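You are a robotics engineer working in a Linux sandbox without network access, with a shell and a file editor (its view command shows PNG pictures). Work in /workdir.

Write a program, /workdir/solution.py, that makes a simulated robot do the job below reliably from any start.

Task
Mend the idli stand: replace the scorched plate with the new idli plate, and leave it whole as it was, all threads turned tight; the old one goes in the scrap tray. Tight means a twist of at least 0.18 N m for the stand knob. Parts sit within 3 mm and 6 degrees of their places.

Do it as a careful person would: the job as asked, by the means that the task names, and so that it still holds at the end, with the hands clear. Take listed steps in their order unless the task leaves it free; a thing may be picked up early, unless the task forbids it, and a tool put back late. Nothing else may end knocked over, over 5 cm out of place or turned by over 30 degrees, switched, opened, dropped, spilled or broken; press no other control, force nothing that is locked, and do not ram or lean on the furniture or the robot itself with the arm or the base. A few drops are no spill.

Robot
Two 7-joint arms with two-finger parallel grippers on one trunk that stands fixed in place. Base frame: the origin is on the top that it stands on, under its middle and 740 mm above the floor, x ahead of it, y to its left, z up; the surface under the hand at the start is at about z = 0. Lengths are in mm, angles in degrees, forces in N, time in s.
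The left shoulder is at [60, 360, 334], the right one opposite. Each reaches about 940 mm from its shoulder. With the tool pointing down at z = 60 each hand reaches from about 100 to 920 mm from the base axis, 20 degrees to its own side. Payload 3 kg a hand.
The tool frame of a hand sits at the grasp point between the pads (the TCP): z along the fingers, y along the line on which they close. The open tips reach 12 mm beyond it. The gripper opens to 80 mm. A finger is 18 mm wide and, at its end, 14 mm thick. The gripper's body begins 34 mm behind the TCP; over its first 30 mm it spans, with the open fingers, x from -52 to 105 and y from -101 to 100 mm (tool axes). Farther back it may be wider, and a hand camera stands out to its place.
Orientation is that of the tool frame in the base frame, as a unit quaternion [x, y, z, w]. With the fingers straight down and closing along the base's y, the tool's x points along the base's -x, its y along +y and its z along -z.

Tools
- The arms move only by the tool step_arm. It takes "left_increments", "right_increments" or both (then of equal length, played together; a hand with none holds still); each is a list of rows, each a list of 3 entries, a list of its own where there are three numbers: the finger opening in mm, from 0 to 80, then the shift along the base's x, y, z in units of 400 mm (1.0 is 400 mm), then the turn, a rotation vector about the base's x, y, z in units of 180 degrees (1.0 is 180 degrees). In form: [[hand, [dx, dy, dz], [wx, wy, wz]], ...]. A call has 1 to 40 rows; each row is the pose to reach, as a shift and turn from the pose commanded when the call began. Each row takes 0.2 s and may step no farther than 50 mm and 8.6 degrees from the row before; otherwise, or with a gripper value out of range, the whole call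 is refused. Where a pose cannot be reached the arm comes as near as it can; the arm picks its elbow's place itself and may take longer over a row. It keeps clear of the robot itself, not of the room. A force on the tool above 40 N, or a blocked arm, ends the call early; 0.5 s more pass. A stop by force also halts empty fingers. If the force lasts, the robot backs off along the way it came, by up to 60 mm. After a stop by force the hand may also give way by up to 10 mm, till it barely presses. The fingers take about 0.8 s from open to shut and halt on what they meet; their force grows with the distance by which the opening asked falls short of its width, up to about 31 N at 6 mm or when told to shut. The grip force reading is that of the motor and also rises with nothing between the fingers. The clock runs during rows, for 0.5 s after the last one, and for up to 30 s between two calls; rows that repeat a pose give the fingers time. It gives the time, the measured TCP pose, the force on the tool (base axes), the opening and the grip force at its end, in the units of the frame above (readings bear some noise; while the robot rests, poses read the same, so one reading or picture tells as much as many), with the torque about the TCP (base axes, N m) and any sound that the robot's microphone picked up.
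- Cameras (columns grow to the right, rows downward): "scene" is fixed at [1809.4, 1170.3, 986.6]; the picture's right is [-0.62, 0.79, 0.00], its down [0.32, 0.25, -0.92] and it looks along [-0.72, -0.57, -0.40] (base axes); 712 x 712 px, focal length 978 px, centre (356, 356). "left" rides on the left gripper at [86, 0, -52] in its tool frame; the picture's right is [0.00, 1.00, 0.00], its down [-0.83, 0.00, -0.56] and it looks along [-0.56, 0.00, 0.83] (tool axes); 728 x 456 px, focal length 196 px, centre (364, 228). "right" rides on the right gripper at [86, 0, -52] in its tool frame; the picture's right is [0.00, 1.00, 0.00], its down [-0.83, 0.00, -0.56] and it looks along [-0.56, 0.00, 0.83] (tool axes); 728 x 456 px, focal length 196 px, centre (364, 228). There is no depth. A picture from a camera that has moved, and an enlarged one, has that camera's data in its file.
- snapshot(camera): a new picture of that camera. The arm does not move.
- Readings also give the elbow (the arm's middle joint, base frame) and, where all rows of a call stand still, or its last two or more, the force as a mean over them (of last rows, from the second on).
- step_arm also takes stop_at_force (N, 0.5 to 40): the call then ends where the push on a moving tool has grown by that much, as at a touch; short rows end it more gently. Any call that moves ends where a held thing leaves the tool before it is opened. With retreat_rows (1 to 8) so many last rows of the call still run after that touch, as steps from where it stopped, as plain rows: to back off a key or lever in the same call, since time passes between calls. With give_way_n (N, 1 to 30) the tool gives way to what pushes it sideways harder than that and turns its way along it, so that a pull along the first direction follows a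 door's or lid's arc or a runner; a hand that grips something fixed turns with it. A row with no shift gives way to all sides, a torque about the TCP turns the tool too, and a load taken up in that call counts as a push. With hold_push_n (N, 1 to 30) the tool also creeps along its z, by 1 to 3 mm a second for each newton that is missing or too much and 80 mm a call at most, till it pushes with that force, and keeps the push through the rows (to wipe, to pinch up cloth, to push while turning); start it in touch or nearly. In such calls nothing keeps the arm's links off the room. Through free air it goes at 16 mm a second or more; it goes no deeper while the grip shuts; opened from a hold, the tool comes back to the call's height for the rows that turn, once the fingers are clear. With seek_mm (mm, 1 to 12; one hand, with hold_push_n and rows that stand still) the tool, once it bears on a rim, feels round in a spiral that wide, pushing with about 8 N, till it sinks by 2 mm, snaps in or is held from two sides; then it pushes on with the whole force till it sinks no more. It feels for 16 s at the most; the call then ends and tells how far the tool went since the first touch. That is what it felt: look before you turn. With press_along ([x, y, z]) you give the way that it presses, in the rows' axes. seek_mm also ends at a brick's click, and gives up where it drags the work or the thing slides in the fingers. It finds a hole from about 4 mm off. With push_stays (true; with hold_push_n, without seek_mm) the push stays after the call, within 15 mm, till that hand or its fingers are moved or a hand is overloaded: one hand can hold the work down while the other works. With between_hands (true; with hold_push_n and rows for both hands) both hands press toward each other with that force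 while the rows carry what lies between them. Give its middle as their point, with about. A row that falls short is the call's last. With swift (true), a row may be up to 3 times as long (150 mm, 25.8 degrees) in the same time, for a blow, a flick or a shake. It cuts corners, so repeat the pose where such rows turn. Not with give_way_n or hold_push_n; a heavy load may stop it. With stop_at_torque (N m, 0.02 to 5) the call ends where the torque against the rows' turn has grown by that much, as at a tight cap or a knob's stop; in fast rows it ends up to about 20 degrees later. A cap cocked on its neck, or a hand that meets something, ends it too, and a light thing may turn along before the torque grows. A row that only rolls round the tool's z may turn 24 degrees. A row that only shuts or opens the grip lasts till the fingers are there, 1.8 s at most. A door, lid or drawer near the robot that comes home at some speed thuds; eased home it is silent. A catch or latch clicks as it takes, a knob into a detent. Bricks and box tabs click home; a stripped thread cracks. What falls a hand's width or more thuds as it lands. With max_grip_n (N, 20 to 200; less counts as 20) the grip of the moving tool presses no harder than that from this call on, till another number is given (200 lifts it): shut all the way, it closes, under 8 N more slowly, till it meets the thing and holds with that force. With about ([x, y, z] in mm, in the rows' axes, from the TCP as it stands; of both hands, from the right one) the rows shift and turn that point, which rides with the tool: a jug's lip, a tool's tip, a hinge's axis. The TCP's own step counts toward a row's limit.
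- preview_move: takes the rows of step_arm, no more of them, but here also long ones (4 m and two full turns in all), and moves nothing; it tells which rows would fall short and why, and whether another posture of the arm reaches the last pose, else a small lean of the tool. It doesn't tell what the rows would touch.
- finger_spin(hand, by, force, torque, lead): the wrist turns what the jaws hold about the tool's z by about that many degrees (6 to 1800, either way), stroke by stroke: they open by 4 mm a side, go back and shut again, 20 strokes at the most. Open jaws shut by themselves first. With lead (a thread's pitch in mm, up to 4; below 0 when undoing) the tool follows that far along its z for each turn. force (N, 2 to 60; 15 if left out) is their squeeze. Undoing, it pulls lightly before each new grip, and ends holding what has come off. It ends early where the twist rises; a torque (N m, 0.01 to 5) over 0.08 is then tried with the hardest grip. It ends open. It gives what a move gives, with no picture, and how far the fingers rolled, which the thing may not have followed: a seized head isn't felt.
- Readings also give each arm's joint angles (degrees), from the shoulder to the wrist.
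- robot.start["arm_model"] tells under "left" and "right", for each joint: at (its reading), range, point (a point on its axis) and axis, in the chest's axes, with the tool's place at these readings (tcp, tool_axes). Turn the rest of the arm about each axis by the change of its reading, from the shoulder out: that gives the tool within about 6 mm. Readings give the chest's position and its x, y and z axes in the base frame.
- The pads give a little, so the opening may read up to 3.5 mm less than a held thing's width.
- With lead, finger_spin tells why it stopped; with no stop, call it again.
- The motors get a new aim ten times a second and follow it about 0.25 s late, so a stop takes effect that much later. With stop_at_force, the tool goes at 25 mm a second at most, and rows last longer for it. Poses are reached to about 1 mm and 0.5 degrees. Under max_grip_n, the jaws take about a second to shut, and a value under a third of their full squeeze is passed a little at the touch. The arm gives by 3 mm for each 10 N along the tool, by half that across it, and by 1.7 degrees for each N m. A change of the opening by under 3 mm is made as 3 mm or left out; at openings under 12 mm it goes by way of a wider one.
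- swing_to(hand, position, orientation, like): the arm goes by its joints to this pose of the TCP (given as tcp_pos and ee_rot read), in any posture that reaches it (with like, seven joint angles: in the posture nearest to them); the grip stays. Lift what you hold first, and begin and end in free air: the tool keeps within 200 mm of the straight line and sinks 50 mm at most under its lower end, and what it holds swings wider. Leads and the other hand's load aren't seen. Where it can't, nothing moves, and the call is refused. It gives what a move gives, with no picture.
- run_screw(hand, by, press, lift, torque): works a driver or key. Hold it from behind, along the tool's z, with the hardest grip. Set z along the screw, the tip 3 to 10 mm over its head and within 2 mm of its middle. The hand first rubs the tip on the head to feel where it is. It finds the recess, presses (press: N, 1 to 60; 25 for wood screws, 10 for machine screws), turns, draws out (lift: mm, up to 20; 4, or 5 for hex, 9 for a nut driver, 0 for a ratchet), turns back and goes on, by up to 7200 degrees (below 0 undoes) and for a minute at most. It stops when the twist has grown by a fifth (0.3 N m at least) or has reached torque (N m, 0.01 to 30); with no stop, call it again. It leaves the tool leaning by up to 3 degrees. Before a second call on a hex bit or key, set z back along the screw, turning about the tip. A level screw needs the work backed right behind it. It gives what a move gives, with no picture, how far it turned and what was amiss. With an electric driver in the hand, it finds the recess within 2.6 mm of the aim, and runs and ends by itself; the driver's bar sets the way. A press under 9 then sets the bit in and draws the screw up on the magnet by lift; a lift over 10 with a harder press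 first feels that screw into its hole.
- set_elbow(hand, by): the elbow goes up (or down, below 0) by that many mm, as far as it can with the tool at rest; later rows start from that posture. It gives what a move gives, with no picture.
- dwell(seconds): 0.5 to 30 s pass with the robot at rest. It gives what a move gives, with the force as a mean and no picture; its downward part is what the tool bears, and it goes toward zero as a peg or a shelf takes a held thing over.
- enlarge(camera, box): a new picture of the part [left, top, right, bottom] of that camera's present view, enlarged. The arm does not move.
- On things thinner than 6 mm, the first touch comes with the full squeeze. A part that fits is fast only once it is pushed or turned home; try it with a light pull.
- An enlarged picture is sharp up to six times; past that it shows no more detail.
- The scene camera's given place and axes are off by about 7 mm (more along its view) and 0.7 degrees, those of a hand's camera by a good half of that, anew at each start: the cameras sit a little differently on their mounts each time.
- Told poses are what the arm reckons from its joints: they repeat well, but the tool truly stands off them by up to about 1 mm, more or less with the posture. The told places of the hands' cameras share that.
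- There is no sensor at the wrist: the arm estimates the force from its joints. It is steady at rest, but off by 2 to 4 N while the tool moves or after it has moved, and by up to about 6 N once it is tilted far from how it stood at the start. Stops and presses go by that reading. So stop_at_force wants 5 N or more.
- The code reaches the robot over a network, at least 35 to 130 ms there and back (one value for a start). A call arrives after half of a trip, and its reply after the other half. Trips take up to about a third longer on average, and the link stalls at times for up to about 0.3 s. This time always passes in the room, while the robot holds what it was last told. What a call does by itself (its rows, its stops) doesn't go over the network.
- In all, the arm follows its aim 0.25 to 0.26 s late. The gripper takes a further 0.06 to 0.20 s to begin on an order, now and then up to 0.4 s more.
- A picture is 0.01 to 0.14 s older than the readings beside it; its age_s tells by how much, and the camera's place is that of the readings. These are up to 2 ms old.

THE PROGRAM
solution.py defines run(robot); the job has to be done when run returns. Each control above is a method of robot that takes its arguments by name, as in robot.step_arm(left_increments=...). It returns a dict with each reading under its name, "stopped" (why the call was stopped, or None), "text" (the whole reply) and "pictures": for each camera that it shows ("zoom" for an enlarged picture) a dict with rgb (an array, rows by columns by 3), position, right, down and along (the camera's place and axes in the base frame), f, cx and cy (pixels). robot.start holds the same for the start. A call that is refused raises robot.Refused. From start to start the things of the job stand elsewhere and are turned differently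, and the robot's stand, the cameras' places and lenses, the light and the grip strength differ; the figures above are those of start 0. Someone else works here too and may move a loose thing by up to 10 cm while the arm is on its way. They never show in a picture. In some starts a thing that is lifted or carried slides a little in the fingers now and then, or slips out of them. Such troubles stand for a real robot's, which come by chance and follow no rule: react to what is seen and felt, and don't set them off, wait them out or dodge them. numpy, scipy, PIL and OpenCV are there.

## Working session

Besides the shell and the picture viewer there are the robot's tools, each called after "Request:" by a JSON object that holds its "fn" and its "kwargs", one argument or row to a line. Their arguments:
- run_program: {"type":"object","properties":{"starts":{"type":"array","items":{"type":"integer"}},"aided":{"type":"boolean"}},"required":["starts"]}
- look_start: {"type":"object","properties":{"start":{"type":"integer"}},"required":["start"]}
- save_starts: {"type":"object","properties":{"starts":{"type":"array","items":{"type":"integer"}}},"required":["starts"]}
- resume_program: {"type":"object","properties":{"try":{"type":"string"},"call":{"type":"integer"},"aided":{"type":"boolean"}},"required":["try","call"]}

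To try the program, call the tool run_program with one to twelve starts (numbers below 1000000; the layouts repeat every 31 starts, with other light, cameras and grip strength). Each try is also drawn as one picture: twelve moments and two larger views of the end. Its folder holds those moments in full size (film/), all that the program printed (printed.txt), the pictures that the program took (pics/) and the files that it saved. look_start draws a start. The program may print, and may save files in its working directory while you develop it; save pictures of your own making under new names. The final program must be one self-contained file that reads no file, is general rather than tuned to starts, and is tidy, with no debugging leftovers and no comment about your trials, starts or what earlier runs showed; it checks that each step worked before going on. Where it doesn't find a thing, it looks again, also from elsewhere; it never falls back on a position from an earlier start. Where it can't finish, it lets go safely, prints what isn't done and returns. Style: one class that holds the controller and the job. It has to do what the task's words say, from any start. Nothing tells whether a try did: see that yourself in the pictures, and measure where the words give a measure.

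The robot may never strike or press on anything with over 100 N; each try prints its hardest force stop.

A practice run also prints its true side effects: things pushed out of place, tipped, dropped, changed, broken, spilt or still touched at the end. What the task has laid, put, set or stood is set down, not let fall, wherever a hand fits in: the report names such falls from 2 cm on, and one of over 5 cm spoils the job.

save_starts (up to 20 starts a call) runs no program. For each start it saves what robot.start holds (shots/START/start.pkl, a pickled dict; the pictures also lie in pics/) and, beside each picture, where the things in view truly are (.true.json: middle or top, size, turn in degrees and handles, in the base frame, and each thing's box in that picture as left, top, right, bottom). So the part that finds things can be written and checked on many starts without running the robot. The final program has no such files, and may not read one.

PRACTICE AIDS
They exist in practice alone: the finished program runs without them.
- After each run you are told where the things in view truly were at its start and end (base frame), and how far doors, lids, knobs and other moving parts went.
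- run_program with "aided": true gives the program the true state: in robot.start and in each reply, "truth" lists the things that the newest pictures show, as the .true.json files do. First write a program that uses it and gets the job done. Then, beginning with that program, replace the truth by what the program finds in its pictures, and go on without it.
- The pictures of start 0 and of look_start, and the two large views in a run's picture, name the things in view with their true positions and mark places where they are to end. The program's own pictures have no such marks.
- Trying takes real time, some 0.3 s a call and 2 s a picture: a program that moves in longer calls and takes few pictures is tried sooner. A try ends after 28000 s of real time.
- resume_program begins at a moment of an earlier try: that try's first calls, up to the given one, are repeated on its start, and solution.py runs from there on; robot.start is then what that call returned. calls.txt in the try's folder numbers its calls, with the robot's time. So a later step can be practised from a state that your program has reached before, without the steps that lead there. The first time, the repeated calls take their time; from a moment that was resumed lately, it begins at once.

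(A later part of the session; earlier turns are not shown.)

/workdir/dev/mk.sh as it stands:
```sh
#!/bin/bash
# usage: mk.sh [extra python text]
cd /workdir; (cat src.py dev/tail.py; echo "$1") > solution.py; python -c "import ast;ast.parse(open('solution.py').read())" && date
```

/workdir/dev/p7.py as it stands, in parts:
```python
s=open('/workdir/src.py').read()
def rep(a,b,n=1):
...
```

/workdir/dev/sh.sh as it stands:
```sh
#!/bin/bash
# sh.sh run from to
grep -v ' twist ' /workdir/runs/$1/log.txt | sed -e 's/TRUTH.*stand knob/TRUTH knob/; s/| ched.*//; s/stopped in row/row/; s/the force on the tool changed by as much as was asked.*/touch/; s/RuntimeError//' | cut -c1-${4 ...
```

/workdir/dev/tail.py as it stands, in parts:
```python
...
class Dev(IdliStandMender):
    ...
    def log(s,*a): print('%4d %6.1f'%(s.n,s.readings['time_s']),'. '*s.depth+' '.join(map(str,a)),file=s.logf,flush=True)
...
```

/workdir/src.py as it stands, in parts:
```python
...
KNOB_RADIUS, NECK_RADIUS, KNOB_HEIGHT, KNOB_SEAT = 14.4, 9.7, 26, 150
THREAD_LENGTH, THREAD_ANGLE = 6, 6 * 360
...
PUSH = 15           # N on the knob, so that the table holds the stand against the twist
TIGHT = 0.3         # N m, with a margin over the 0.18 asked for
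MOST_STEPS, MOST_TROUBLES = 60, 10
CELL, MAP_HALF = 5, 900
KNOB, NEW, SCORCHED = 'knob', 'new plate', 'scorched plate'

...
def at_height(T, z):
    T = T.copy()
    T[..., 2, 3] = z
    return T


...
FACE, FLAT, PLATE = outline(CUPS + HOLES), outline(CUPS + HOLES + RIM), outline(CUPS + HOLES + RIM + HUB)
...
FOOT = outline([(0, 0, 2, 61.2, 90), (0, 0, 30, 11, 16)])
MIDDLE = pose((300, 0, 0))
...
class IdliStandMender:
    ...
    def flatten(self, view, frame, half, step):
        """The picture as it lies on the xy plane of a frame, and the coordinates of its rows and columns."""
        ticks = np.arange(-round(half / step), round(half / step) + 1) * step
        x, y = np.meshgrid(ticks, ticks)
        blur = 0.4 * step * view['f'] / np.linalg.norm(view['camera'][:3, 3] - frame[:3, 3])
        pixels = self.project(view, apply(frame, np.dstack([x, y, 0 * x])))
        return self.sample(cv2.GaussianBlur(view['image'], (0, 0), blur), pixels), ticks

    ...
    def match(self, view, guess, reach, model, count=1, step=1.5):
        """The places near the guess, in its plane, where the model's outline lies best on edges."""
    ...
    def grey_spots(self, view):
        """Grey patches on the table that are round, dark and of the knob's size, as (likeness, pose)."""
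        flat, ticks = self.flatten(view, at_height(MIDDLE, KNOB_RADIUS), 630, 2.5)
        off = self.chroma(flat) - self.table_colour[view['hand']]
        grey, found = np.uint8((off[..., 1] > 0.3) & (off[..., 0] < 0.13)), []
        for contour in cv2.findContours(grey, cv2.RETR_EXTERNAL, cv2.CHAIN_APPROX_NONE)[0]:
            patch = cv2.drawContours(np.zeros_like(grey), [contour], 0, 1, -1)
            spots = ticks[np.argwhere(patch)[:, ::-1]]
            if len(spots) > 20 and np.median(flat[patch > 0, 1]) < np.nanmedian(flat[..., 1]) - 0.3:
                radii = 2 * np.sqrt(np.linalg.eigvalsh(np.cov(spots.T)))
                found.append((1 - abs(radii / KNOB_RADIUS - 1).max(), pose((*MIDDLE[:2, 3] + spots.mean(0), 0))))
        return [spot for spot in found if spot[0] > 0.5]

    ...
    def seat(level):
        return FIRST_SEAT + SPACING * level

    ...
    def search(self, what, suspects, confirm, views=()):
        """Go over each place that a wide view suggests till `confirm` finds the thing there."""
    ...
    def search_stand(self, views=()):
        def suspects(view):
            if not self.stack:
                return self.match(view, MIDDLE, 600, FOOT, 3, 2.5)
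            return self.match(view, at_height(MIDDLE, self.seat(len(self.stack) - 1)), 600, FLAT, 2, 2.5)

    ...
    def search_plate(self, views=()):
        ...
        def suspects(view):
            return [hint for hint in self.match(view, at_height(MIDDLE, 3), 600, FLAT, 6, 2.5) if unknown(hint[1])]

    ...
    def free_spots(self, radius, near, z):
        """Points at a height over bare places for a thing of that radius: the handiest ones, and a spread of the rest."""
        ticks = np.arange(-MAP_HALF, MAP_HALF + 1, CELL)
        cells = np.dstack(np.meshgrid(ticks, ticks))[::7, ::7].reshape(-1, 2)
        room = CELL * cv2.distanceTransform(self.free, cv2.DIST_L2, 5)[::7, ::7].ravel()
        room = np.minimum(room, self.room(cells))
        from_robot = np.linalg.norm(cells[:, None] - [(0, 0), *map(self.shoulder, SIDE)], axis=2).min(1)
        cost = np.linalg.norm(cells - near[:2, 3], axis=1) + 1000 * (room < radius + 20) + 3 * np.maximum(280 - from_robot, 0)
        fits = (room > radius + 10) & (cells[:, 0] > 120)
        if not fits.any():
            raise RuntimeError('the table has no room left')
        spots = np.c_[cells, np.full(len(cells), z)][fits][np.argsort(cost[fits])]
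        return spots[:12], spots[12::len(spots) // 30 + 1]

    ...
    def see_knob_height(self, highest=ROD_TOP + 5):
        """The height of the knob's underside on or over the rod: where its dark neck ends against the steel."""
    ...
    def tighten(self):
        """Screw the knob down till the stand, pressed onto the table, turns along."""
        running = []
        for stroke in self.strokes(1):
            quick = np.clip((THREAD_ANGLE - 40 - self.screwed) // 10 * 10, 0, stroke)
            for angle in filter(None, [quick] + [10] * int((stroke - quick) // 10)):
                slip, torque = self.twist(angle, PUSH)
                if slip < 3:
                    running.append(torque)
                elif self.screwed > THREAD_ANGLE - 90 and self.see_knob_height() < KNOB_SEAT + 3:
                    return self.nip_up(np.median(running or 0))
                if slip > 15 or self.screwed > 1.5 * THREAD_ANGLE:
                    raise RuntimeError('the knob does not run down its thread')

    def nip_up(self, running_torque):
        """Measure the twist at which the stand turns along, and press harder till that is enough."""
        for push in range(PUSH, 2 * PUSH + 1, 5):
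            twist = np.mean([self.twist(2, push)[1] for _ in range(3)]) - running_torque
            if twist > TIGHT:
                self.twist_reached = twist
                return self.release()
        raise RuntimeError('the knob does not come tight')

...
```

```bash
cd /workdir; grep -v ' twist ' runs/036_start65/log.txt | sed -e 's/would fall short//; s/the arm would meet//; s/TRUTH.*stand knob/TRUTH knob/; s/| ched.*//; s/the force on the tool changed by as much as was asked.*/touch/' | grep -v see_stand | cut -c1-200 | head -70; grep ' twist ' runs/036_start65/log.txt | tail -12 | cut -c1-120
```

```text
 565  869.5 > right_knob
 570  886.9 . PREVIEW right hand : row 17 (row 17:  the robot's body; short by 104.0 mm and 0.0 degrees; no clear posture reaches the last pose from here; it does with the tool turned by [14.0, 25.0, 
 573  889.2 . PREVIEW right hand : row 16, 17 (row 16:  the robot's body; short by 4.0 mm and 0.0 degrees; no clear posture reaches the last pose from here; it does with the tool turned by [14.0, 25.0
 576  891.2 . PREVIEW right hand : row 15, 16, 17 (row 15:  the other arm; short by 22.0 mm and 0.0 degrees; another posture of the arm reaches the last pose)
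 579  893.3 . PREVIEW right hand : row 15, 16, 17 (row 15:  the other arm; short by 25.0 mm and 3.0 degrees; another posture of the arm reaches the last pose)
 582  899.2 . PREVIEW right hand : row 15 (row 15:  the other arm; short by 5.0 mm and 0.0 degrees; another posture of the arm reaches the last pose)
 585  901.9 . PREVIEW right hand : row 15, 16, 17 (row 15:  the other arm; short by 32.0 mm and 0.0 degrees; no clear posture reaches the last pose from here; it does with the tool turned by [29.0, 8.
 588  903.9 . PREVIEW right hand : row 15 (row 15:  the other arm; short by 4.0 mm and 1.0 degrees; another posture of the arm reaches the last pose)
 591  905.9 . PREVIEW right hand : row 15, 16, 17 (row 15:  the other arm; short by 21.0 mm and 3.0 degrees; no clear posture reaches the last pose from here; it does with the tool turned by [29.0, 8.
 594  910.1 . PREVIEW right hand : row 15, 16, 17 (row 15:  the other arm; short by 5.0 mm and 0.0 degrees; no clear posture reaches the last pose from here; it does with the tool turned by [15.0, 26.
 597  911.5 . PREVIEW right hand : row 15, 16, 17 (row 15:  the other arm; short by 6.0 mm and 0.0 degrees; no clear posture reaches the last pose from here; it does with the tool turned by [15.0, 26.
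 600  914.2 . PREVIEW right hand : row 17 (row 17:  the robot's body; short by 63.0 mm and 0.0 degrees; no clear posture reaches the last pose from here; it does with the tool turned by [4.0, 14.0, 0.
 603  916.1 . PREVIEW right hand : row 17 (row 17:  the robot's body; short by 63.0 mm and 0.0 degrees; no clear posture reaches the last pose from here; it does with the tool turned by [4.0, 14.0, 0.
 606  919.3 . PREVIEW right hand : row 15, 16, 17 (row 15:  the other arm; short by 4.0 mm and 0.0 degrees; another posture of the arm reaches the last pose)
 609  920.7 . PREVIEW right hand : row 15, 16, 17 (row 15:  the other arm; short by 9.0 mm and 0.0 degrees; another posture of the arm reaches the last pose)
 612  922.7 . PREVIEW right hand : row 15, 16, 17 (row 15:  the other arm; short by 4.0 mm and 0.0 degrees; another posture of the arm reaches the last pose)
 615  924.1 . PREVIEW right hand : row 15, 16, 17 (row 15:  the other arm; short by 4.0 mm and 0.0 degrees; no clear posture reaches the last pose from here; it does with the tool turned by [8.0, 29.0
 623  939.9 . set_out l -> (<170.9 232.2 17.0 y-90.0 t135.0>,<220.0 500.0 17.0 y-0.0 t135.0>) [-29 -23   4 161 -16  84 -18]
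 627  945.4 . see_lying l knob 110 -> <170.9 232.2 0.0 y60.0 t90.0> k0.72 b-0.12
 630  948.3 . see_lying l knob 20 -> <170.9 232.7 0.0 y60.0 t90.0> k0.73 b-0.12
 638  959.5 . close_on l knob (23,36) -> None <170.8 232.4 16.6 y-90.0 t135.0> 33.0 44.4
 643  971.3 . STOP step_arm left [220.0, 500.4, 16.5] F [-0.4, 0.4, 3.2] M [0.11, -0.18, 0.09] w 33.0 stopped in row 10 (left hand): touch
 648  979.1 . see_lying l knob 40 -> <220.0 501.0 0.0 y150.0 t90.0> k0.72 b-0.12
 649  979.1 TRUTH knob [224, 499, 14] y61 t90 
 649  979.1 > right_knob
 655  988.3 . set_out l -> (<220.0 501.0 17.0 y60.0 t135.0>,<185.0 605.0 17.0 y60.0 t135.0>) [-51  -8 -11 145  -2  87   0]
 659  991.2 . see_lying l knob 110 -> <219.6 500.6 0.0 y150.0 t90.0> k0.77 b-0.12
 662  994.1 . see_lying l knob 20 -> <219.6 500.6 0.0 y150.0 t90.0> k0.82 b-0.12
 671 1005.6 . close_on l knob (23,36) -> None <219.8 500.0 17.5 y59.8 t135.1> 26.0 45.0
 676 1015.3 . STOP step_arm left [185.4, 604.7, 17.5] F [-0.1, 0.8, 3.2] M [0.06, -0.01, -0.09] w 26.0 stopped in row 9 (left hand): touch
 681 1022.9 . see_lying l knob 40 -> <181.0 608.4 0.0 y150.0 t90.0> k0.77 b-0.12
 682 1022.9 TRUTH knob [186, 606, 14] y60 t90 
 682 1022.9 > right_knob
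 688 1031.9 . set_out l -> (<181.0 608.4 17.0 y150.0 t130.0>,<360.0 885.0 17.0 y60.0 t150.0>) [-93  14  29 133 -31   6  24]
 692 1038.1 . see_lying l knob 110 -> <181.0 608.4 0.0 y150.0 t90.0> k0.77 b-0.12
 695 1041.0 . see_lying l knob 20 -> <181.4 608.4 0.0 y150.0 t90.0> k0.72 b-0.12
 701 1049.7 . close_on l knob (23,36) -> None <181.1 608.7 17.7 y150.3 t130.2> 29.3 44.7
 706 1062.2 . STOP step_arm left [358.9, 884.9, 20.1] F [1.1, 0.3, 0.2] M [0.0, 0.18, 0.08] w 29.3 stopped in row 9 (left hand): touch
 707 1064.6 . STOP step_arm left [360.4, 884.6, 20.1] F [0.3, -0.2, 0.4] M [0.1, -0.01, 0.03] w 29.3 stopped in row 2 (left hand): touch
 712 1070.7 . see_lying l knob 40 -> <357.0 882.4 0.0 y-0.0 t0.0> k0.69 b0.02
 713 1070.7 TRUTH knob [358, 883, 13] y44 t0 
 713 1070.7 > put_knob_on
 719 1080.9 . set_out l -> (<357.0 882.4 17.0 y-135.0 t180.0>,<373.8 240.6 167.0 y-135.0 t180.0>) [ -32  -46   58  162   46   58 -148]
 723 1089.9 . see_lying l knob 110 -> <357.4 883.4 0.0 y-0.0 t0.0> k0.74 b-0.07
 726 1092.8 . see_lying l knob 20 -> <357.4 883.0 0.0 y-0.0 t0.0> k0.77 b-0.27
 732 1102.1 . close_on l knob (23,36) -> None <357.4 883.3 16.6 y-135.5 t179.9> 28.6 45.4
 740 1121.3 . see_knob_height l -> 179.75
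 743 1123.9 . STOP step_arm left [375.3, 240.0, 172.7] F [-0.2, 1.8, -0.1] M [-0.01, -0.14, -0.17] w 28.6 stopped in row 7 (left hand): touch
 743 1126.1 . thread l <374.6 240.3 166.1 y-135.0 t180.0> 14 25 -> None <375.3 240.0 172.7 y-135.1 t179.7> 28.6 45.0
 744 1126.1 . see_knob_height l -> 156.25
 749 1129.9 TRUTH knob [375, 240, 169] y45 t0 
 749 1129.9 > tighten
 758 1151.1 . set_out r -> (<374.6 240.3 167.0 y30.0 t180.0>,<374.6 240.3 167.0 y30.0 t180.0>) [63 29  0 95  0 56 33]
 874 1312.8 . see_knob_height r -> 148.50
 891 1327.5 TRUTH knob [378, 243, 163] y-6 t0 
 891 1327.5 > inspect
 900 1344.7 . see_lying r scorched plate 110 -> <270.5 -13.3 4.1 y12.9 t0.3> q0.76
 901 1344.7 TRUTH knob [378, 243, 163] y-6 t0 
 863 1304.6 . twist r -> (0.52,0.03) <373.7 242.7 166.9 y54.8 t179.4> 28.6 44.9
 865 1306.2 . twist r -> (0.12,0.00) <373.5 243.2 166.8 y45.2 t179.4> 28.6 44.9
 867 1307.9 . twist r -> (0.16,0.02) <373.2 243.5 166.8 y35.2 t179.3> 28.6 44.8
 869 1309.5 . twist r -> (0.04,0.11) <373.1 243.9 166.7 y25.1 t179.2> 28.6 44.6
 871 1311.2 . twist r -> (0.71,0.18) <373.5 244.5 166.6 y15.4 t179.1> 28.6 44.9
 873 1312.8 . twist r -> (3.87,0.16) <375.9 243.3 166.6 y5.0 t179.1> 28.6 44.9
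 876 1314.6 . twist r -> (0.10,0.21) <375.8 243.3 166.6 y3.6 t179.0> 28.6 45.1
 878 1316.2 . twist r -> (0.15,0.22) <375.8 243.3 166.6 y1.4 t179.0> 28.6 45.0
 880 1317.9 . twist r -> (0.10,0.24) <375.8 243.4 166.6 y-0.8 t179.0> 28.6 44.8
 882 1319.5 . twist r -> (0.14,0.32) <375.8 243.5 166.5 y-2.9 t179.0> 28.6 45.2
 884 1321.2 . twist r -> (0.14,0.34) <375.8 243.6 166.5 y-4.6 t178.8> 28.6 45.0
 886 1322.8 . twist r -> (0.09,0.27) <375.9 243.7 166.5 y-6.7 t178.9> 28.6 45.3
```

```bash
cd /workdir && cat > dev/tw.py <<'EOF'
import re,glob,sys
for f in sorted(glob.glob('runs/0[2-9]*/log.txt')):
    L=open(f).read().split('\n')
    pr=open(f.replace('log','printed')).read()
    m=re.search(r'about ([\d.]+) N m',pr)
    T=[l for l in L if 'TRUTH' in l and 'knob' in l and 'foot' in l]
    if not m or not T: continue
    def rel(l):
        k=re.search(r'knob \[[^\]]*\] y(-?\d+)',l); ft=re.search(r'foot \[[^\]]*\] y(-?\d+)',l)
        return (int(k.group(1))-int(ft.group(1))+180)%360-180
    i=max(i for i,l in enumerate(L) if '> tighten' in l)
    tw=[re.search(r'-> \(([-\d.]+),([-\d.]+)\)',l).groups() for l in L[i:] if ' twist ' in l]
    on=[l for l in L[:i] if 'TRUTH' in l and 'knob' in l and 'foot' in l]
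    print(f.split('/')[1],'set on',rel(on[-1]) if on else None,'end',rel(T[-1]),'twist',m.group(1),'run %.2f'%sorted(float(t[1]) for t in tw)[len(tw)//3],' '.join('%.0f/%s'%(float(a),b) for a,b in tw[-9:]))
EOF
python dev/tw.py
```

```text
024_start1 set on 113 end 76 twist 0.37 run 0.19 0/0.22 0/0.16 0/0.37 0/0.24 0/0.32 0/0.26 3/0.64 0/0.57 0/0.58
024_start15 set on 113 end 66 twist 0.36 run -0.08 0/0.18 1/0.24 0/-0.01 2/0.18 0/0.33 3/0.25 9/0.31 1/0.37 0/0.28
024_start17 set on 92 end 35 twist 0.40 run -0.06 0/0.27 8/0.16 0/0.16 0/0.08 1/0.23 0/0.36 5/0.27 1/0.38 1/0.44
024_start18 set on 97 end 47 twist 0.52 run 0.07 0/0.35 1/0.30 3/0.27 0/0.47 1/0.41 3/0.43 4/0.62 0/0.63 1/0.59
024_start2 set on 112 end 58 twist 0.34 run 0.09 0/0.04 0/0.22 1/0.16 0/0.24 0/0.43 1/0.33 7/0.47 0/0.46 0/0.42
024_start26 set on 177 end 135 twist 0.35 run 0.00 0/0.13 0/0.14 0/0.16 0/0.10 0/0.16 0/0.25 3/0.34 0/0.33 0/0.39
024_start6 set on -145 end 166 twist 0.37 run 0.01 0/0.11 0/0.22 1/0.19 1/0.18 0/0.28 1/0.33 8/0.23 2/0.52 1/0.50
024_start7 set on 106 end 58 twist 0.33 run 0.02 0/0.16 0/0.32 0/0.36 8/0.22 1/0.36 2/0.24 7/0.37 0/0.46 2/0.25
032_start30 set on 136 end 90 twist 0.34 run -0.12 0/0.03 0/-0.02 0/0.05 0/0.12 0/0.13 0/0.34 6/0.14 2/0.44 2/0.31
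033_start66 set on 101 end 54 twist 0.38 run -0.11 0/-0.07 0/-0.01 0/-0.02 1/0.09 2/0.25 0/0.39 10/0.18 1/0.37 2/0.34
033_start74 set on 88 end 43 twist 0.36 run -0.10 0/-0.08 0/-0.11 0/-0.10 0/-0.01 0/0.02 0/0.26 7/0.18 1/0.33 1/0.35
033_start75 set on 78 end 37 twist 0.39 run -0.13 0/0.01 0/0.09 0/0.18 3/0.24 0/0.09 0/0.21 4/0.23 0/0.31 0/0.32
033_start76 set on -14 end -54 twist 0.37 run -0.10 0/0.13 0/0.05 0/-0.17 0/0.12 0/0.31 0/0.26 8/0.22 0/0.28 0/0.41
033_start78 set on 78 end 21 twist 0.51 run -0.01 2/0.26 1/0.24 8/0.49 0/0.27 2/0.10 2/0.60 9/0.58 1/0.51 1/0.54
033_start81 set on 74 end 39 twist 0.40 run -0.17 0/-0.17 0/0.00 0/0.16 0/0.16 0/0.02 0/0.27 6/0.18 0/0.25 0/0.29
033_start82 set on 79 end 26 twist 0.34 run 0.03 2/0.19 1/0.26 1/0.39 10/0.28 2/0.43 1/0.38 6/0.23 1/0.55 1/0.48
033_start83 set on 81 end 41 twist 0.40 run 0.03 0/0.11 0/-0.02 1/0.04 0/0.18 1/0.32 1/0.30 9/0.32 0/0.52 0/0.51
033_start84 set on 72 end 26 twist 0.39 run 0.14 0/0.14 0/0.21 0/0.28 0/0.47 2/0.11 3/0.22 7/0.61 1/0.50 1/0.58
033_start85 set on 76 end 39 twist 0.32 run 0.04 0/0.19 0/0.09 0/0.24 0/0.26 0/0.26 3/0.24 4/0.36 0/0.37 0/0.40
036_start65 set on 64 end 24 twist 0.32 run -0.02 0/0.11 1/0.18 4/0.16 0/0.21 0/0.22 0/0.24 0/0.32 0/0.34 0/0.27
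```

```bash
cd /workdir && cat > dev/p8.py <<'EOF'
s=open('/workdir/src.py').read()
def rep(a,b,n=1):
    global s
    assert s.count(a)==n,(s.count(a),a)
    s=s.replace(a,b)
rep("TIGHT = 0.3         # N m","TIGHT = 0.34        # N m")
rep("""        for push in range(PUSH, 2 * PUSH + 1, 5):
            twist = np.mean([self.twist(2, push)[1] for _ in range(3)]) - running_torque
""","""        for push in np.minimum(PUSH + 4 * np.arange(6), 2 * PUSH).tolist():
            twist = np.mean([self.twist(2.5, push)[1] for _ in range(3)]) - running_torque
""")
rep("""                if slip < 3:
                    running.append(torque)
                elif self.screwed > THREAD_ANGLE - 90 and self.see_knob_height() < KNOB_SEAT + 3:
""","""                if self.screwed < THREAD_ANGLE:
                    running.append(torque)
                if slip > 3 and self.screwed > THREAD_ANGLE - 90 and self.see_knob_height() < KNOB_SEAT + 3:
""")
rep("fits = (room > radius + 10) & (cells[:, 0] > 120)","fits = (room > radius + 10) & (cells[:, 0] > 120) & (np.linalg.norm(cells - MIDDLE[:2, 3], axis=1) < SURVEYED)")
rep("CELL, MAP_HALF = 5, 900\n","CELL, MAP_HALF, SURVEYED = 5, 900, 650  # the map's grid and half width; how far from the middle things are looked for\n")
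rep("self.flatten(view, at_height(MIDDLE, KNOB_RADIUS), 630, 2.5)","self.flatten(view, at_height(MIDDLE, KNOB_RADIUS), SURVEYED + 50, 2.5)")
rep("self.match(view, MIDDLE, 600, FOOT, 3, 2.5)","self.match(view, MIDDLE, SURVEYED, FOOT, 3, 2.5)")
rep("self.seat(len(self.stack) - 1)), 600, FLAT, 2, 2.5)","self.seat(len(self.stack) - 1)), SURVEYED, FLAT, 2, 2.5)")
rep("self.match(view, at_height(MIDDLE, 3), 600, FLAT, 6, 2.5)","self.match(view, at_height(MIDDLE, 3), SURVEYED + 50, FLAT, 6, 2.5)")
open('/workdir/src.py','w').write(s)
EOF
python dev/p8.py && dev/mk.sh "MOST_TROUBLES=5"
```

```text
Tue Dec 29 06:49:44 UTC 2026
```

Request:
{"fn": "run_program", "kwargs": {
  "starts": [86,87,89,91,90,96,97,105,107,109,113,116],
  "aided": true
}}

```text
start 86: the program ran to its end; ended at 1089 s after 768 calls; force stops 0; side effects: none; picture: runs/037_start86/film.png
truly, at the start (base frame, mm): idli stand foot middle [361.0, 207.0, 82.0], turned -49.0 degrees; idli plate middle [301.0, 394.0, 21.0], turned -80.0 degrees; idli plate middle [361.0, 207.0, 69.0], turned 11.0 degrees; idli plate middle [361.0, 208.0, 99.0], turned -49.0 degrees; idli plate middle [361.0, 208.0, 129.0], turned 11.0 degrees; stand knob middle [361.0, 207.0, 163.0], turned -49.0 degrees; scorched plate middle [361.0, 207.0, 39.0], turned -49.0 degrees; scrap top [208.0, -83.0, 4.0], turned -69.0 degrees; idli stand leaflet middle [617.0, 180.0, 133.0], turned -81.0 degrees
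truly, at the end (base frame, mm): idli stand foot middle [364.0, 214.0, 82.0], turned -56.0 degrees; idli plate middle [363.0, 215.0, 39.0], turned -56.0 degrees; idli plate middle [363.0, 214.0, 69.0], turned 3.0 degrees; idli plate middle [363.0, 215.0, 99.0], turned -56.0 degrees; idli plate middle [363.0, 215.0, 129.0], turned 4.0 degrees; stand knob middle [364.0, 214.0, 163.0], turned -32.0 degrees; scorched plate middle [209.0, -83.0, 25.0], turned 21.0 degrees; scrap top [208.0, -83.0, 4.0], turned -69.0 degrees
Done: the stand is mended, its knob tightened with about 0.47 N m.

start 87: the program ran to its end; ended at 1116 s after 772 calls; force stops 0; side effects: none; picture: runs/037_start87/film.png
truly, at the start (base frame, mm): idli stand foot middle [337.0, 159.0, 82.0], turned -70.0 degrees; idli plate middle [262.0, 355.0, 21.0], turned -86.0 degrees; idli plate middle [337.0, 159.0, 69.0], turned -10.0 degrees; idli plate middle [337.0, 160.0, 99.0], turned -70.0 degrees; idli plate middle [337.0, 160.0, 129.0], turned -10.0 degrees; stand knob middle [337.0, 159.0, 163.0], turned -70.0 degrees; scorched plate middle [337.0, 159.0, 39.0], turned -70.0 degrees; scrap top [228.0, -99.0, 4.0], turned -93.0 degrees; idli stand leaflet middle [632.0, 75.0, 133.0], turned -74.0 degrees
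truly, at the end (base frame, mm): idli stand foot middle [335.0, 163.0, 82.0], turned -83.0 degrees; idli plate middle [334.0, 163.0, 39.0], turned 157.0 degrees; idli plate middle [334.0, 163.0, 69.0], turned -23.0 degrees; idli plate middle [334.0, 163.0, 99.0], turned -82.0 degrees; idli plate middle [334.0, 163.0, 129.0], turned -22.0 degrees; stand knob middle [335.0, 163.0, 163.0], turned -46.0 degrees; scorched plate middle [228.0, -100.0, 25.0], turned -60.0 degrees; scrap top [228.0, -99.0, 4.0], turned -93.0 degrees
put knob on: the right hand stopped in row 6 (right hand): the held thing left the tool; the commanded pose is now the measured one
Done: the stand is mended, its knob tightened with about 0.42 N m.

start 89: the program ran to its end; ended at 1055 s after 720 calls; force stops 0; side effects: none; picture: runs/037_start89/film.png
truly, at the start (base frame, mm): idli stand foot middle [225.0, 187.0, 82.0], turned -98.0 degrees; idli plate middle [315.0, 406.0, 21.0], turned -75.0 degrees; idli plate middle [225.0, 187.0, 69.0], turned -38.0 degrees; idli plate middle [225.0, 187.0, 99.0], turned -98.0 degrees; idli plate middle [226.0, 187.0, 129.0], turned -38.0 degrees; stand knob middle [225.0, 187.0, 163.0], turned -98.0 degrees; scorched plate middle [225.0, 187.0, 39.0], turned -98.0 degrees; scrap top [268.0, -116.0, 4.0], turned -95.0 degrees; idli stand leaflet middle [632.0, 131.0, 133.0], turned -103.0 degrees
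truly, at the end (base frame, mm): idli stand foot middle [236.0, 191.0, 82.0], turned -97.0 degrees; idli plate middle [236.0, 191.0, 39.0], turned -98.0 degrees; idli plate middle [236.0, 191.0, 69.0], turned -38.0 degrees; idli plate middle [236.0, 190.0, 99.0], turned -98.0 degrees; idli plate middle [236.0, 190.0, 129.0], turned -38.0 degrees; stand knob middle [236.0, 191.0, 163.0], turned -67.0 degrees; scorched plate middle [269.0, -117.0, 25.0], turned -86.0 degrees; scrap top [268.0, -116.0, 4.0], turned -95.0 degrees
Done: the stand is mended, its knob tightened with about 0.35 N m.

start 91: the program ran to its end; ended at 1247 s after 840 calls; force stops 0; side effects: none; picture: runs/037_start91/film.png
truly, at the start (base frame, mm): idli stand foot middle [249.0, 240.0, 82.0], turned -38.0 degrees; idli plate middle [226.0, 408.0, 21.0], turned -71.0 degrees; idli plate middle [250.0, 240.0, 69.0], turned 22.0 degrees; idli plate middle [249.0, 240.0, 99.0], turned -38.0 degrees; idli plate middle [250.0, 240.0, 129.0], turned 22.0 degrees; stand knob middle [249.0, 240.0, 163.0], turned -38.0 degrees; scorched plate middle [249.0, 240.0, 39.0], turned -38.0 degrees; idli stand leaflet middle [607.0, 179.0, 133.0], turned -86.0 degrees; scrap tray middle [255.0, -83.0, 14.0], turned -62.0 degrees
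truly, at the end (base frame, mm): idli stand foot middle [252.0, 242.0, 82.0], turned -26.0 degrees; idli plate middle [251.0, 241.0, 39.0], turned -147.0 degrees; idli plate middle [251.0, 242.0, 69.0], turned 34.0 degrees; idli plate middle [252.0, 242.0, 99.0], turned 93.0 degrees; idli plate middle [252.0, 242.0, 129.0], turned 34.0 degrees; stand knob middle [252.0, 242.0, 163.0], turned 1.0 degrees; scorched plate middle [256.0, -85.0, 25.0], turned -29.0 degrees; scrap top [255.0, -83.0, 4.0], turned -62.0 degrees; scrap tray middle [255.0, -83.0, 14.0], turned -62.0 degrees
restack: the plate 2 is not where it was
park: the left arm cannot get out of the way
Done: the stand is mended, its knob tightened with about 0.43 N m.

start 90: the program ran to its end; ended at 630 s after 439 calls; force stops 0; side effects: none; picture: runs/037_start90/film.png
truly, at the start (base frame, mm): idli stand foot middle [312.0, 192.0, 82.0], turned -65.0 degrees; idli plate middle [268.0, 308.0, 28.0], turned -106.0 degrees; idli plate middle [311.0, 192.0, 69.0], turned -5.0 degrees; idli plate middle [311.0, 192.0, 99.0], turned -65.0 degrees; idli plate middle [311.0, 192.0, 129.0], turned -5.0 degrees; stand knob middle [312.0, 192.0, 163.0], turned -65.0 degrees; scorched plate middle [311.0, 192.0, 39.0], turned -65.0 degrees; scrap top [311.0, -195.0, 4.0], turned -79.0 degrees; idli stand leaflet middle [540.0, 167.0, 133.0], turned -94.0 degrees
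truly, at the end (base frame, mm): idli stand foot middle [309.0, 195.0, 82.0], turned -63.0 degrees; idli plate middle [264.0, 310.0, 22.0], turned -106.0 degrees; idli plate middle [465.0, 605.0, 21.0], turned -6.0 degrees; idli plate middle [534.0, -305.0, 21.0], turned -151.0 degrees; idli plate middle [291.0, 535.0, 21.0], turned 52.0 degrees; stand knob middle [255.0, 11.0, 13.0], turned 26.0 degrees; scorched plate middle [309.0, 196.0, 40.0], turned -66.0 degrees; scrap top [311.0, -195.0, 4.0], turned -79.0 degrees
shift: no arm has a clear way to a bare spot
shift: no arm has a clear way to a bare spot
shift: no arm has a clear way to a bare spot
shift: no arm has a clear way to a bare spot
shift: no arm has a clear way to a bare spot
shift: no arm has a clear way to a bare spot
Not done: the scorched plate is not in the scrap tray; the new plate is not on the stand; the stand lacks plates; the knob has not been screwed on tight; the work has not been looked over.

start 96: the program ran to its end; ended at 1141 s after 789 calls; force stops 0; side effects: none; picture: runs/037_start96/film.png
truly, at the start (base frame, mm): idli stand foot middle [369.0, 231.0, 82.0], turned -36.0 degrees; idli plate middle [245.0, 368.0, 21.0], turned -78.0 degrees; idli plate middle [369.0, 232.0, 69.0], turned 24.0 degrees; idli plate middle [369.0, 232.0, 99.0], turned -36.0 degrees; idli plate middle [369.0, 232.0, 129.0], turned 24.0 degrees; stand knob middle [369.0, 231.0, 163.0], turned -36.0 degrees; scorched plate middle [369.0, 231.0, 39.0], turned -36.0 degrees; scrap top [270.0, -13.0, 4.0], turned -89.0 degrees; idli stand leaflet middle [660.0, 242.0, 133.0], turned -86.0 degrees; scrap tray middle [270.0, -13.0, 14.0], turned -89.0 degrees
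truly, at the end (base frame, mm): idli stand foot middle [380.0, 236.0, 82.0], turned -73.0 degrees; idli plate middle [380.0, 236.0, 39.0], turned -74.0 degrees; idli plate middle [379.0, 236.0, 69.0], turned -15.0 degrees; idli plate middle [380.0, 235.0, 99.0], turned -74.0 degrees; idli plate middle [379.0, 236.0, 129.0], turned -15.0 degrees; stand knob middle [380.0, 236.0, 163.0], turned -45.0 degrees; scorched plate middle [270.0, -15.0, 25.0], turned -24.0 degrees; scrap top [270.0, -13.0, 4.0], turned -89.0 degrees
tighten: the knob does not come tight
recover: the right hand fell short of its goal
Done: the stand is mended, its knob tightened with about 0.40 N m.

start 97: the program ran to its end; ended at 323 s after 340 calls; force stops 0; side effects: none; picture: runs/037_start97/film.png
truly, at the start (base frame, mm): idli stand foot middle [132.0, -186.0, 82.0], turned -95.0 degrees; idli plate middle [252.0, -2.0, 21.0], turned -107.0 degrees; idli plate middle [132.0, -186.0, 69.0], turned -36.0 degrees; idli plate middle [132.0, -185.0, 99.0], turned -95.0 degrees; idli plate middle [133.0, -186.0, 129.0], turned -35.0 degrees; stand knob middle [132.0, -186.0, 163.0], turned -95.0 degrees; scorched plate middle [132.0, -186.0, 39.0], turned -95.0 degrees; scrap top [311.0, -436.0, 4.0], turned -119.0 degrees; scrap tray middle [311.0, -436.0, 14.0], turned -119.0 degrees; idli stand leaflet middle [648.0, -247.0, 133.0], turned -83.0 degrees
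truly, at the end (base frame, mm): idli stand foot middle [132.0, -195.0, 82.0], turned -80.0 degrees; idli plate middle [252.0, -2.0, 21.0], turned -107.0 degrees; idli plate middle [132.0, -194.0, 69.0], turned -20.0 degrees; idli plate middle [132.0, -194.0, 99.0], turned -80.0 degrees; idli plate middle [132.0, -194.0, 129.0], turned -20.0 degrees; stand knob middle [132.0, -195.0, 169.0], turned -9.0 degrees; scorched plate middle [131.0, -194.0, 39.0], turned -81.0 degrees; scrap top [311.0, -436.0, 4.0], turned -119.0 degrees; scrap tray middle [311.0, -436.0, 14.0], turned -119.0 degrees
loosen: the left hand fell short of its goal
recover: the left hand fell short of its goal
recover: the left hand fell short of its goal
recover: the left hand fell short of its goal
recover: the left hand fell short of its goal
recover: the left hand fell short of its goal
park: the left hand fell short of its goal
Not done: the scorched plate is not in the scrap tray; the new plate is not on the stand; the knob has not been screwed on tight; the work has not been looked over.

start 105: the program ran to its end; ended at 1046 s after 741 calls; force stops 0; side effects: none; picture: runs/037_start105/film.png
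truly, at the start (base frame, mm): idli stand foot middle [394.0, 87.0, 82.0], turned -44.0 degrees; idli plate middle [359.0, 314.0, 21.0], turned -98.0 degrees; idli plate middle [394.0, 87.0, 69.0], turned 16.0 degrees; idli plate middle [394.0, 87.0, 99.0], turned -44.0 degrees; idli plate middle [395.0, 87.0, 129.0], turned 16.0 degrees; stand knob middle [394.0, 87.0, 163.0], turned -44.0 degrees; scorched plate middle [394.0, 87.0, 39.0], turned -44.0 degrees; scrap top [386.0, -179.0, 4.0], turned -88.0 degrees; idli stand leaflet middle [648.0, 62.0, 133.0], turned -98.0 degrees; scrap tray middle [386.0, -179.0, 14.0], turned -88.0 degrees
truly, at the end (base frame, mm): idli plate middle [395.0, 86.0, 39.0], turned -50.0 degrees; idli plate middle [396.0, 85.0, 69.0], turned 10.0 degrees; idli plate middle [395.0, 86.0, 99.0], turned -50.0 degrees; idli plate middle [395.0, 85.0, 129.0], turned 11.0 degrees; stand knob middle [395.0, 85.0, 163.0], turned -13.0 degrees; scorched plate middle [386.0, -180.0, 25.0], turned -30.0 degrees; scrap top [386.0, -179.0, 4.0], turned -88.0 degrees
restack: the new plate is not where it was
Done: the stand is mended, its knob tightened with about 0.38 N m.

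start 107: the program ran to its end; ended at 1118 s after 764 calls; force stops 0; side effects: none; picture: runs/037_start107/film.png
truly, at the start (base frame, mm): idli stand foot middle [327.0, 170.0, 82.0], turned -68.0 degrees; idli plate middle [243.0, 323.0, 21.0], turned -89.0 degrees; idli plate middle [327.0, 170.0, 69.0], turned -8.0 degrees; idli plate middle [327.0, 170.0, 99.0], turned -68.0 degrees; idli plate middle [327.0, 170.0, 129.0], turned -8.0 degrees; stand knob middle [327.0, 170.0, 163.0], turned -68.0 degrees; scorched plate middle [327.0, 170.0, 39.0], turned -68.0 degrees; scrap top [330.0, -95.0, 4.0], turned -95.0 degrees; idli stand leaflet middle [608.0, -22.0, 133.0], turned -75.0 degrees; scrap tray middle [330.0, -95.0, 14.0], turned -95.0 degrees
truly, at the end (base frame, mm): idli stand foot middle [339.0, 177.0, 82.0], turned -59.0 degrees; idli plate middle [338.0, 176.0, 39.0], turned -60.0 degrees; idli plate middle [339.0, 176.0, 69.0], turned 0.0 degrees; idli plate middle [339.0, 176.0, 99.0], turned -61.0 degrees; idli plate middle [338.0, 176.0, 129.0], turned 0.0 degrees; stand knob middle [339.0, 177.0, 163.0], turned -66.0 degrees; scorched plate middle [331.0, -95.0, 25.0], turned -60.0 degrees; scrap top [330.0, -95.0, 4.0], turned -95.0 degrees
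restack: the fingers missed the plate 3
Done: the stand is mended, its knob tightened with about 0.36 N m.

start 109: the program ran to its end; ended at 1062 s after 753 calls; force stops 0; side effects: none; picture: runs/037_start109/film.png
truly, at the start (base frame, mm): idli stand foot middle [329.0, 85.0, 82.0], turned -77.0 degrees; idli plate middle [230.0, 220.0, 21.0], turned -83.0 degrees; idli plate middle [329.0, 85.0, 69.0], turned -17.0 degrees; idli plate middle [329.0, 86.0, 99.0], turned -77.0 degrees; idli plate middle [329.0, 86.0, 129.0], turned -17.0 degrees; stand knob middle [329.0, 85.0, 163.0], turned -77.0 degrees; scorched plate middle [329.0, 85.0, 39.0], turned -77.0 degrees; idli stand leaflet middle [575.0, 177.0, 133.0], turned -99.0 degrees; scrap tray middle [353.0, -223.0, 14.0], turned -56.0 degrees
truly, at the end (base frame, mm): idli stand foot middle [329.0, 85.0, 82.0], turned -85.0 degrees; idli plate middle [329.0, 85.0, 39.0], turned 155.0 degrees; idli plate middle [329.0, 85.0, 69.0], turned -24.0 degrees; idli plate middle [329.0, 85.0, 99.0], turned -85.0 degrees; idli plate middle [329.0, 84.0, 129.0], turned -25.0 degrees; stand knob middle [329.0, 85.0, 163.0], turned -58.0 degrees; scorched plate middle [352.0, -222.0, 25.0], turned -105.0 degrees; scrap top [353.0, -223.0, 4.0], turned -56.0 degrees
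restack: the left hand stopped in row 5 (left hand): the held thing left the tool; the commanded pose is now the measured one
Done: the stand is mended, its knob tightened with about 0.44 N m.

start 113: the program ran to its end; ended at 1080 s after 723 calls; force stops 0; side effects: none; picture: runs/037_start113/film.png
truly, at the start (base frame, mm): idli stand foot middle [320.0, 144.0, 82.0], turned -52.0 degrees; idli plate middle [226.0, 248.0, 21.0], turned -75.0 degrees; idli plate middle [320.0, 144.0, 69.0], turned 8.0 degrees; idli plate middle [320.0, 145.0, 99.0], turned -52.0 degrees; idli plate middle [321.0, 145.0, 129.0], turned 8.0 degrees; stand knob middle [320.0, 144.0, 163.0], turned -52.0 degrees; scorched plate middle [320.0, 144.0, 39.0], turned -52.0 degrees; scrap top [299.0, -125.0, 4.0], turned -81.0 degrees; idli stand leaflet middle [629.0, 197.0, 133.0], turned -86.0 degrees; scrap tray middle [299.0, -125.0, 14.0], turned -81.0 degrees
truly, at the end (base frame, mm): idli stand foot middle [328.0, 148.0, 82.0], turned -62.0 degrees; idli plate middle [328.0, 148.0, 39.0], turned -61.0 degrees; idli plate middle [328.0, 148.0, 69.0], turned -2.0 degrees; idli plate middle [328.0, 148.0, 99.0], turned -62.0 degrees; idli plate middle [328.0, 148.0, 129.0], turned -2.0 degrees; stand knob middle [328.0, 148.0, 163.0], turned -25.0 degrees; scorched plate middle [300.0, -124.0, 25.0], turned -45.0 degrees; scrap top [299.0, -125.0, 4.0], turned -81.0 degrees
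Done: the stand is mended, its knob tightened with about 0.51 N m.

start 116: the program ran to its end; ended at 1092 s after 727 calls; force stops 0; side effects: none; picture: runs/037_start116/film.png
truly, at the start (base frame, mm): idli stand foot middle [363.0, 197.0, 82.0], turned -41.0 degrees; idli plate middle [292.0, 335.0, 21.0], turned -70.0 degrees; idli plate middle [363.0, 197.0, 69.0], turned 19.0 degrees; idli plate middle [363.0, 197.0, 99.0], turned -41.0 degrees; idli plate middle [363.0, 197.0, 129.0], turned 19.0 degrees; stand knob middle [363.0, 197.0, 163.0], turned -41.0 degrees; scorched plate middle [363.0, 197.0, 39.0], turned -41.0 degrees; idli stand leaflet middle [666.0, 215.0, 133.0], turned -95.0 degrees; scrap tray middle [377.0, -65.0, 14.0], turned -107.0 degrees
truly, at the end (base frame, mm): idli stand foot middle [371.0, 199.0, 82.0], turned -24.0 degrees; idli plate middle [371.0, 199.0, 39.0], turned -24.0 degrees; idli plate middle [371.0, 198.0, 69.0], turned -84.0 degrees; idli plate middle [371.0, 198.0, 99.0], turned -24.0 degrees; idli plate middle [371.0, 198.0, 129.0], turned 35.0 degrees; stand knob middle [371.0, 199.0, 163.0], turned 108.0 degrees; scorched plate middle [378.0, -65.0, 25.0], turned -31.0 degrees; scrap top [377.0, -65.0, 4.0], turned -107.0 degrees
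Done: the stand is mended, its knob tightened with about 0.40 N m.
```

```bash
cd /workdir; echo == 97; dev/sh.sh 037_start97 70 400 300 | grep -v see_stand | sed -e 's/would fall short//; s/the arm would meet//' | head -40; grep ' twist ' runs/037_start97/log.txt | tail -4 | cut -c1-140
```

```text
== 97
  72  126.8 . search_tray l -> <315.8 -432.4 4.0 y-0.0 t0.0>
  73  126.8 TRUTH knob [132, -186, 163] y-95 t0 
  73  126.8 > loosen
  77  132.8 . set_out l -> (<133.9 -186.7 167.0 y-75.0 t180.0>,<133.9 -186.7 167.0 y-75.0 t180.0>) [ 68   9  15 125  -3  46  10]
 179  285.7 . PREVIEW left hand : row 2 (row 2:  the other arm; short by 31.0 mm and 0.0 degrees; no clear posture reaches the last pose from here; it does with the tool turned by [-15.0, 0.0, 0.0] degrees about the base axes)
 182  287.4 . EXTRA {'left hand out of reach, approached as far as the arm can': 'row 2 (row 2:  the other arm; short by 4.0 mm and 0.0 degrees)'}
 182  288.4 . ! loosen ('the left hand fell short of its goal') at ['loosen', 'release', 'rise', 'move'] <131.3 -193.6 202.1 y25.4 t179.5> 79.6
 182  288.4 > recover
 184  289.2 . PREVIEW left hand : row 2 (row 2:  the other arm; short by 17.0 mm and 0.0 degrees; no clear posture reaches the last pose from here; it does with the tool turned by [-14.0, -6.0, 0.0] degrees about the base axes)
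 189  293.0 . PREVIEW left hand : row 2 (row 2:  the other arm; short by 131.0 mm and 0.0 degrees; another posture of the arm reaches the last pose)
 190  293.0 . PREVIEW left hand : row 2 (row 2: joint 1, 7 at its end (1 is at the shoulder); short by 134.0 mm and 0.0 degrees; another posture of the arm reaches the last pose)
 191  293.0 . PREVIEW left hand : row 2 (row 2: joint 1, 7 at its end (1 is at the shoulder); short by 228.0 mm and 0.0 degrees; another posture of the arm reaches the last pose)
 192  293.0 . PREVIEW left hand : row 1, 2 (row 1:  the robot's body; short by 0.0 mm and 15.0 degrees; another posture of the arm reaches the last pose)
 193  293.0 . PREVIEW left hand : row 1, 2 (row 1:  the robot's body; short by 0.0 mm and 15.0 degrees; another posture of the arm reaches the last pose)
 194  293.0 . PREVIEW left hand : row 1, 2 (row 1:  the robot's body; short by 0.0 mm and 15.0 degrees; another posture of the arm reaches the last pose)
 195  293.0 . PREVIEW left hand : row 1, 2 (row 1:  the other arm; short by 0.0 mm and 6.0 degrees; another posture of the arm reaches the last pose)
 196  293.0 . PREVIEW left hand : row 1 (row 1:  the other arm; short by 0.0 mm and 6.0 degrees; another posture of the arm reaches the last pose)
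 197  293.0 . PREVIEW left hand : row 1 (row 1:  the other arm; short by 0.0 mm and 6.0 degrees; another posture of the arm reaches the last pose)
 198  293.0 . PREVIEW left hand : row 1, 2 (row 1:  the robot's body; short by 0.0 mm and 40.0 degrees; another posture of the arm reaches the last pose)
 199  293.0 . PREVIEW left hand : row 1, 2 (row 1:  the robot's body; short by 0.0 mm and 40.0 degrees; another posture of the arm reaches the last pose)
 200  293.0 . PREVIEW left hand : row 1, 2 (row 1:  the robot's body; short by 0.0 mm and 40.0 degrees; another posture of the arm reaches the last pose)
 201  293.0 . PREVIEW left hand : row 1, 2 (row 1:  the other arm; short by 0.0 mm and 31.0 degrees; another posture of the arm reaches the last pose)
 202  293.0 . PREVIEW left hand : row 1, 2 (row 1:  the other arm; short by 0.0 mm and 31.0 degrees; another posture of the arm reaches the last pose)
 203  293.0 . PREVIEW left hand : row 1, 2 (row 1:  the other arm; short by 0.0 mm and 31.0 degrees; another posture of the arm reaches the last pose)
 204  293.0 . PREVIEW left hand : row 1, 2 (row 1:  the robot's body; short by 0.0 mm and 65.0 degrees; another posture of the arm reaches the last pose)
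 205  293.0 . PREVIEW left hand : row 1, 2 (row 1:  the robot's body; short by 0.0 mm and 65.0 degrees; another posture of the arm reaches the last pose)
 206  293.0 . PREVIEW left hand : row 1, 2 (row 1:  the robot's body; short by 0.0 mm and 65.0 degrees; another posture of the arm reaches the last pose)
 207  293.0 . PREVIEW left hand : row 1, 2 (row 1:  the other arm; short by 0.0 mm and 56.0 degrees; another posture of the arm reaches the last pose)
 208  293.0 . PREVIEW left hand : row 1, 2 (row 1:  the other arm; short by 0.0 mm and 56.0 degrees; another posture of the arm reaches the last pose)
 209  293.0 . PREVIEW left hand : row 1, 2 (row 1:  the other arm; short by 0.0 mm and 56.0 degrees; another posture of the arm reaches the last pose)
 210  293.0 . EXTRA {'left hand out of reach, approached as far as the arm can': 'row 3 (row 3:  the other arm; short by 21.0 mm and 0.0 degrees)'}
 210  296.0 . ! recover ('the left hand fell short of its goal') at ['recover', 'go_over', 'take_turn', 'park', 'swing', 'rise', 'lift', 'move'] <131.3 -193.4 248.5 y50.4 t179.5> 79.6
 210  296.0 > recover
 215  298.8 . PREVIEW left hand : row 2 (row 2:  the other arm; short by 132.0 mm and 0.0 degrees; another posture of the arm reaches the last pose)
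 216  298.8 . PREVIEW left hand : row 2 (row 2: joint 1, 7 at its end (1 is at the shoulder); short by 133.0 mm and 0.0 degrees; another posture of the arm reaches the last pose)
 217  298.8 . PREVIEW left hand : row 2 (row 2: joint 1, 7 at its end (1 is at the shoulder); short by 235.0 mm and 0.0 degrees; another posture of the arm reaches the last pose)
 218  298.8 . PREVIEW left hand : row 1, 2 (row 1:  the other arm; short by 0.0 mm and 25.0 degrees; another posture of the arm reaches the last pose)
 219  298.8 . PREVIEW left hand : row 1, 2 (row 1:  the other arm; short by 0.0 mm and 25.0 degrees; another posture of the arm reaches the last pose)
 220  298.8 . PREVIEW left hand : row 1, 2 (row 1:  the other arm; short by 0.0 mm and 25.0 degrees; another posture of the arm reaches the last pose)
 221  298.8 . PREVIEW left hand : row 1, 2 (row 1:  the other arm; short by 0.0 mm and 11.0 degrees; another posture of the arm reaches the last pose)
 159  254.6 . twist l -> (0.43,-0.12) <130.1 -194.8 171.4 y-0.1 t179.6> 29.5 40.4
 165  264.3 . twist l -> (1.84,-0.33) <130.3 -195.8 172.3 y0.2 t179.7> 29.9 39.6
 171  274.2 . twist l -> (1.39,-0.17) <130.1 -195.1 172.5 y0.2 t179.7> 29.9 40.4
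 177  283.6 . twist l -> (1.89,-0.21) <131.1 -194.9 172.2 y0.2 t179.6> 29.5 39.9
```

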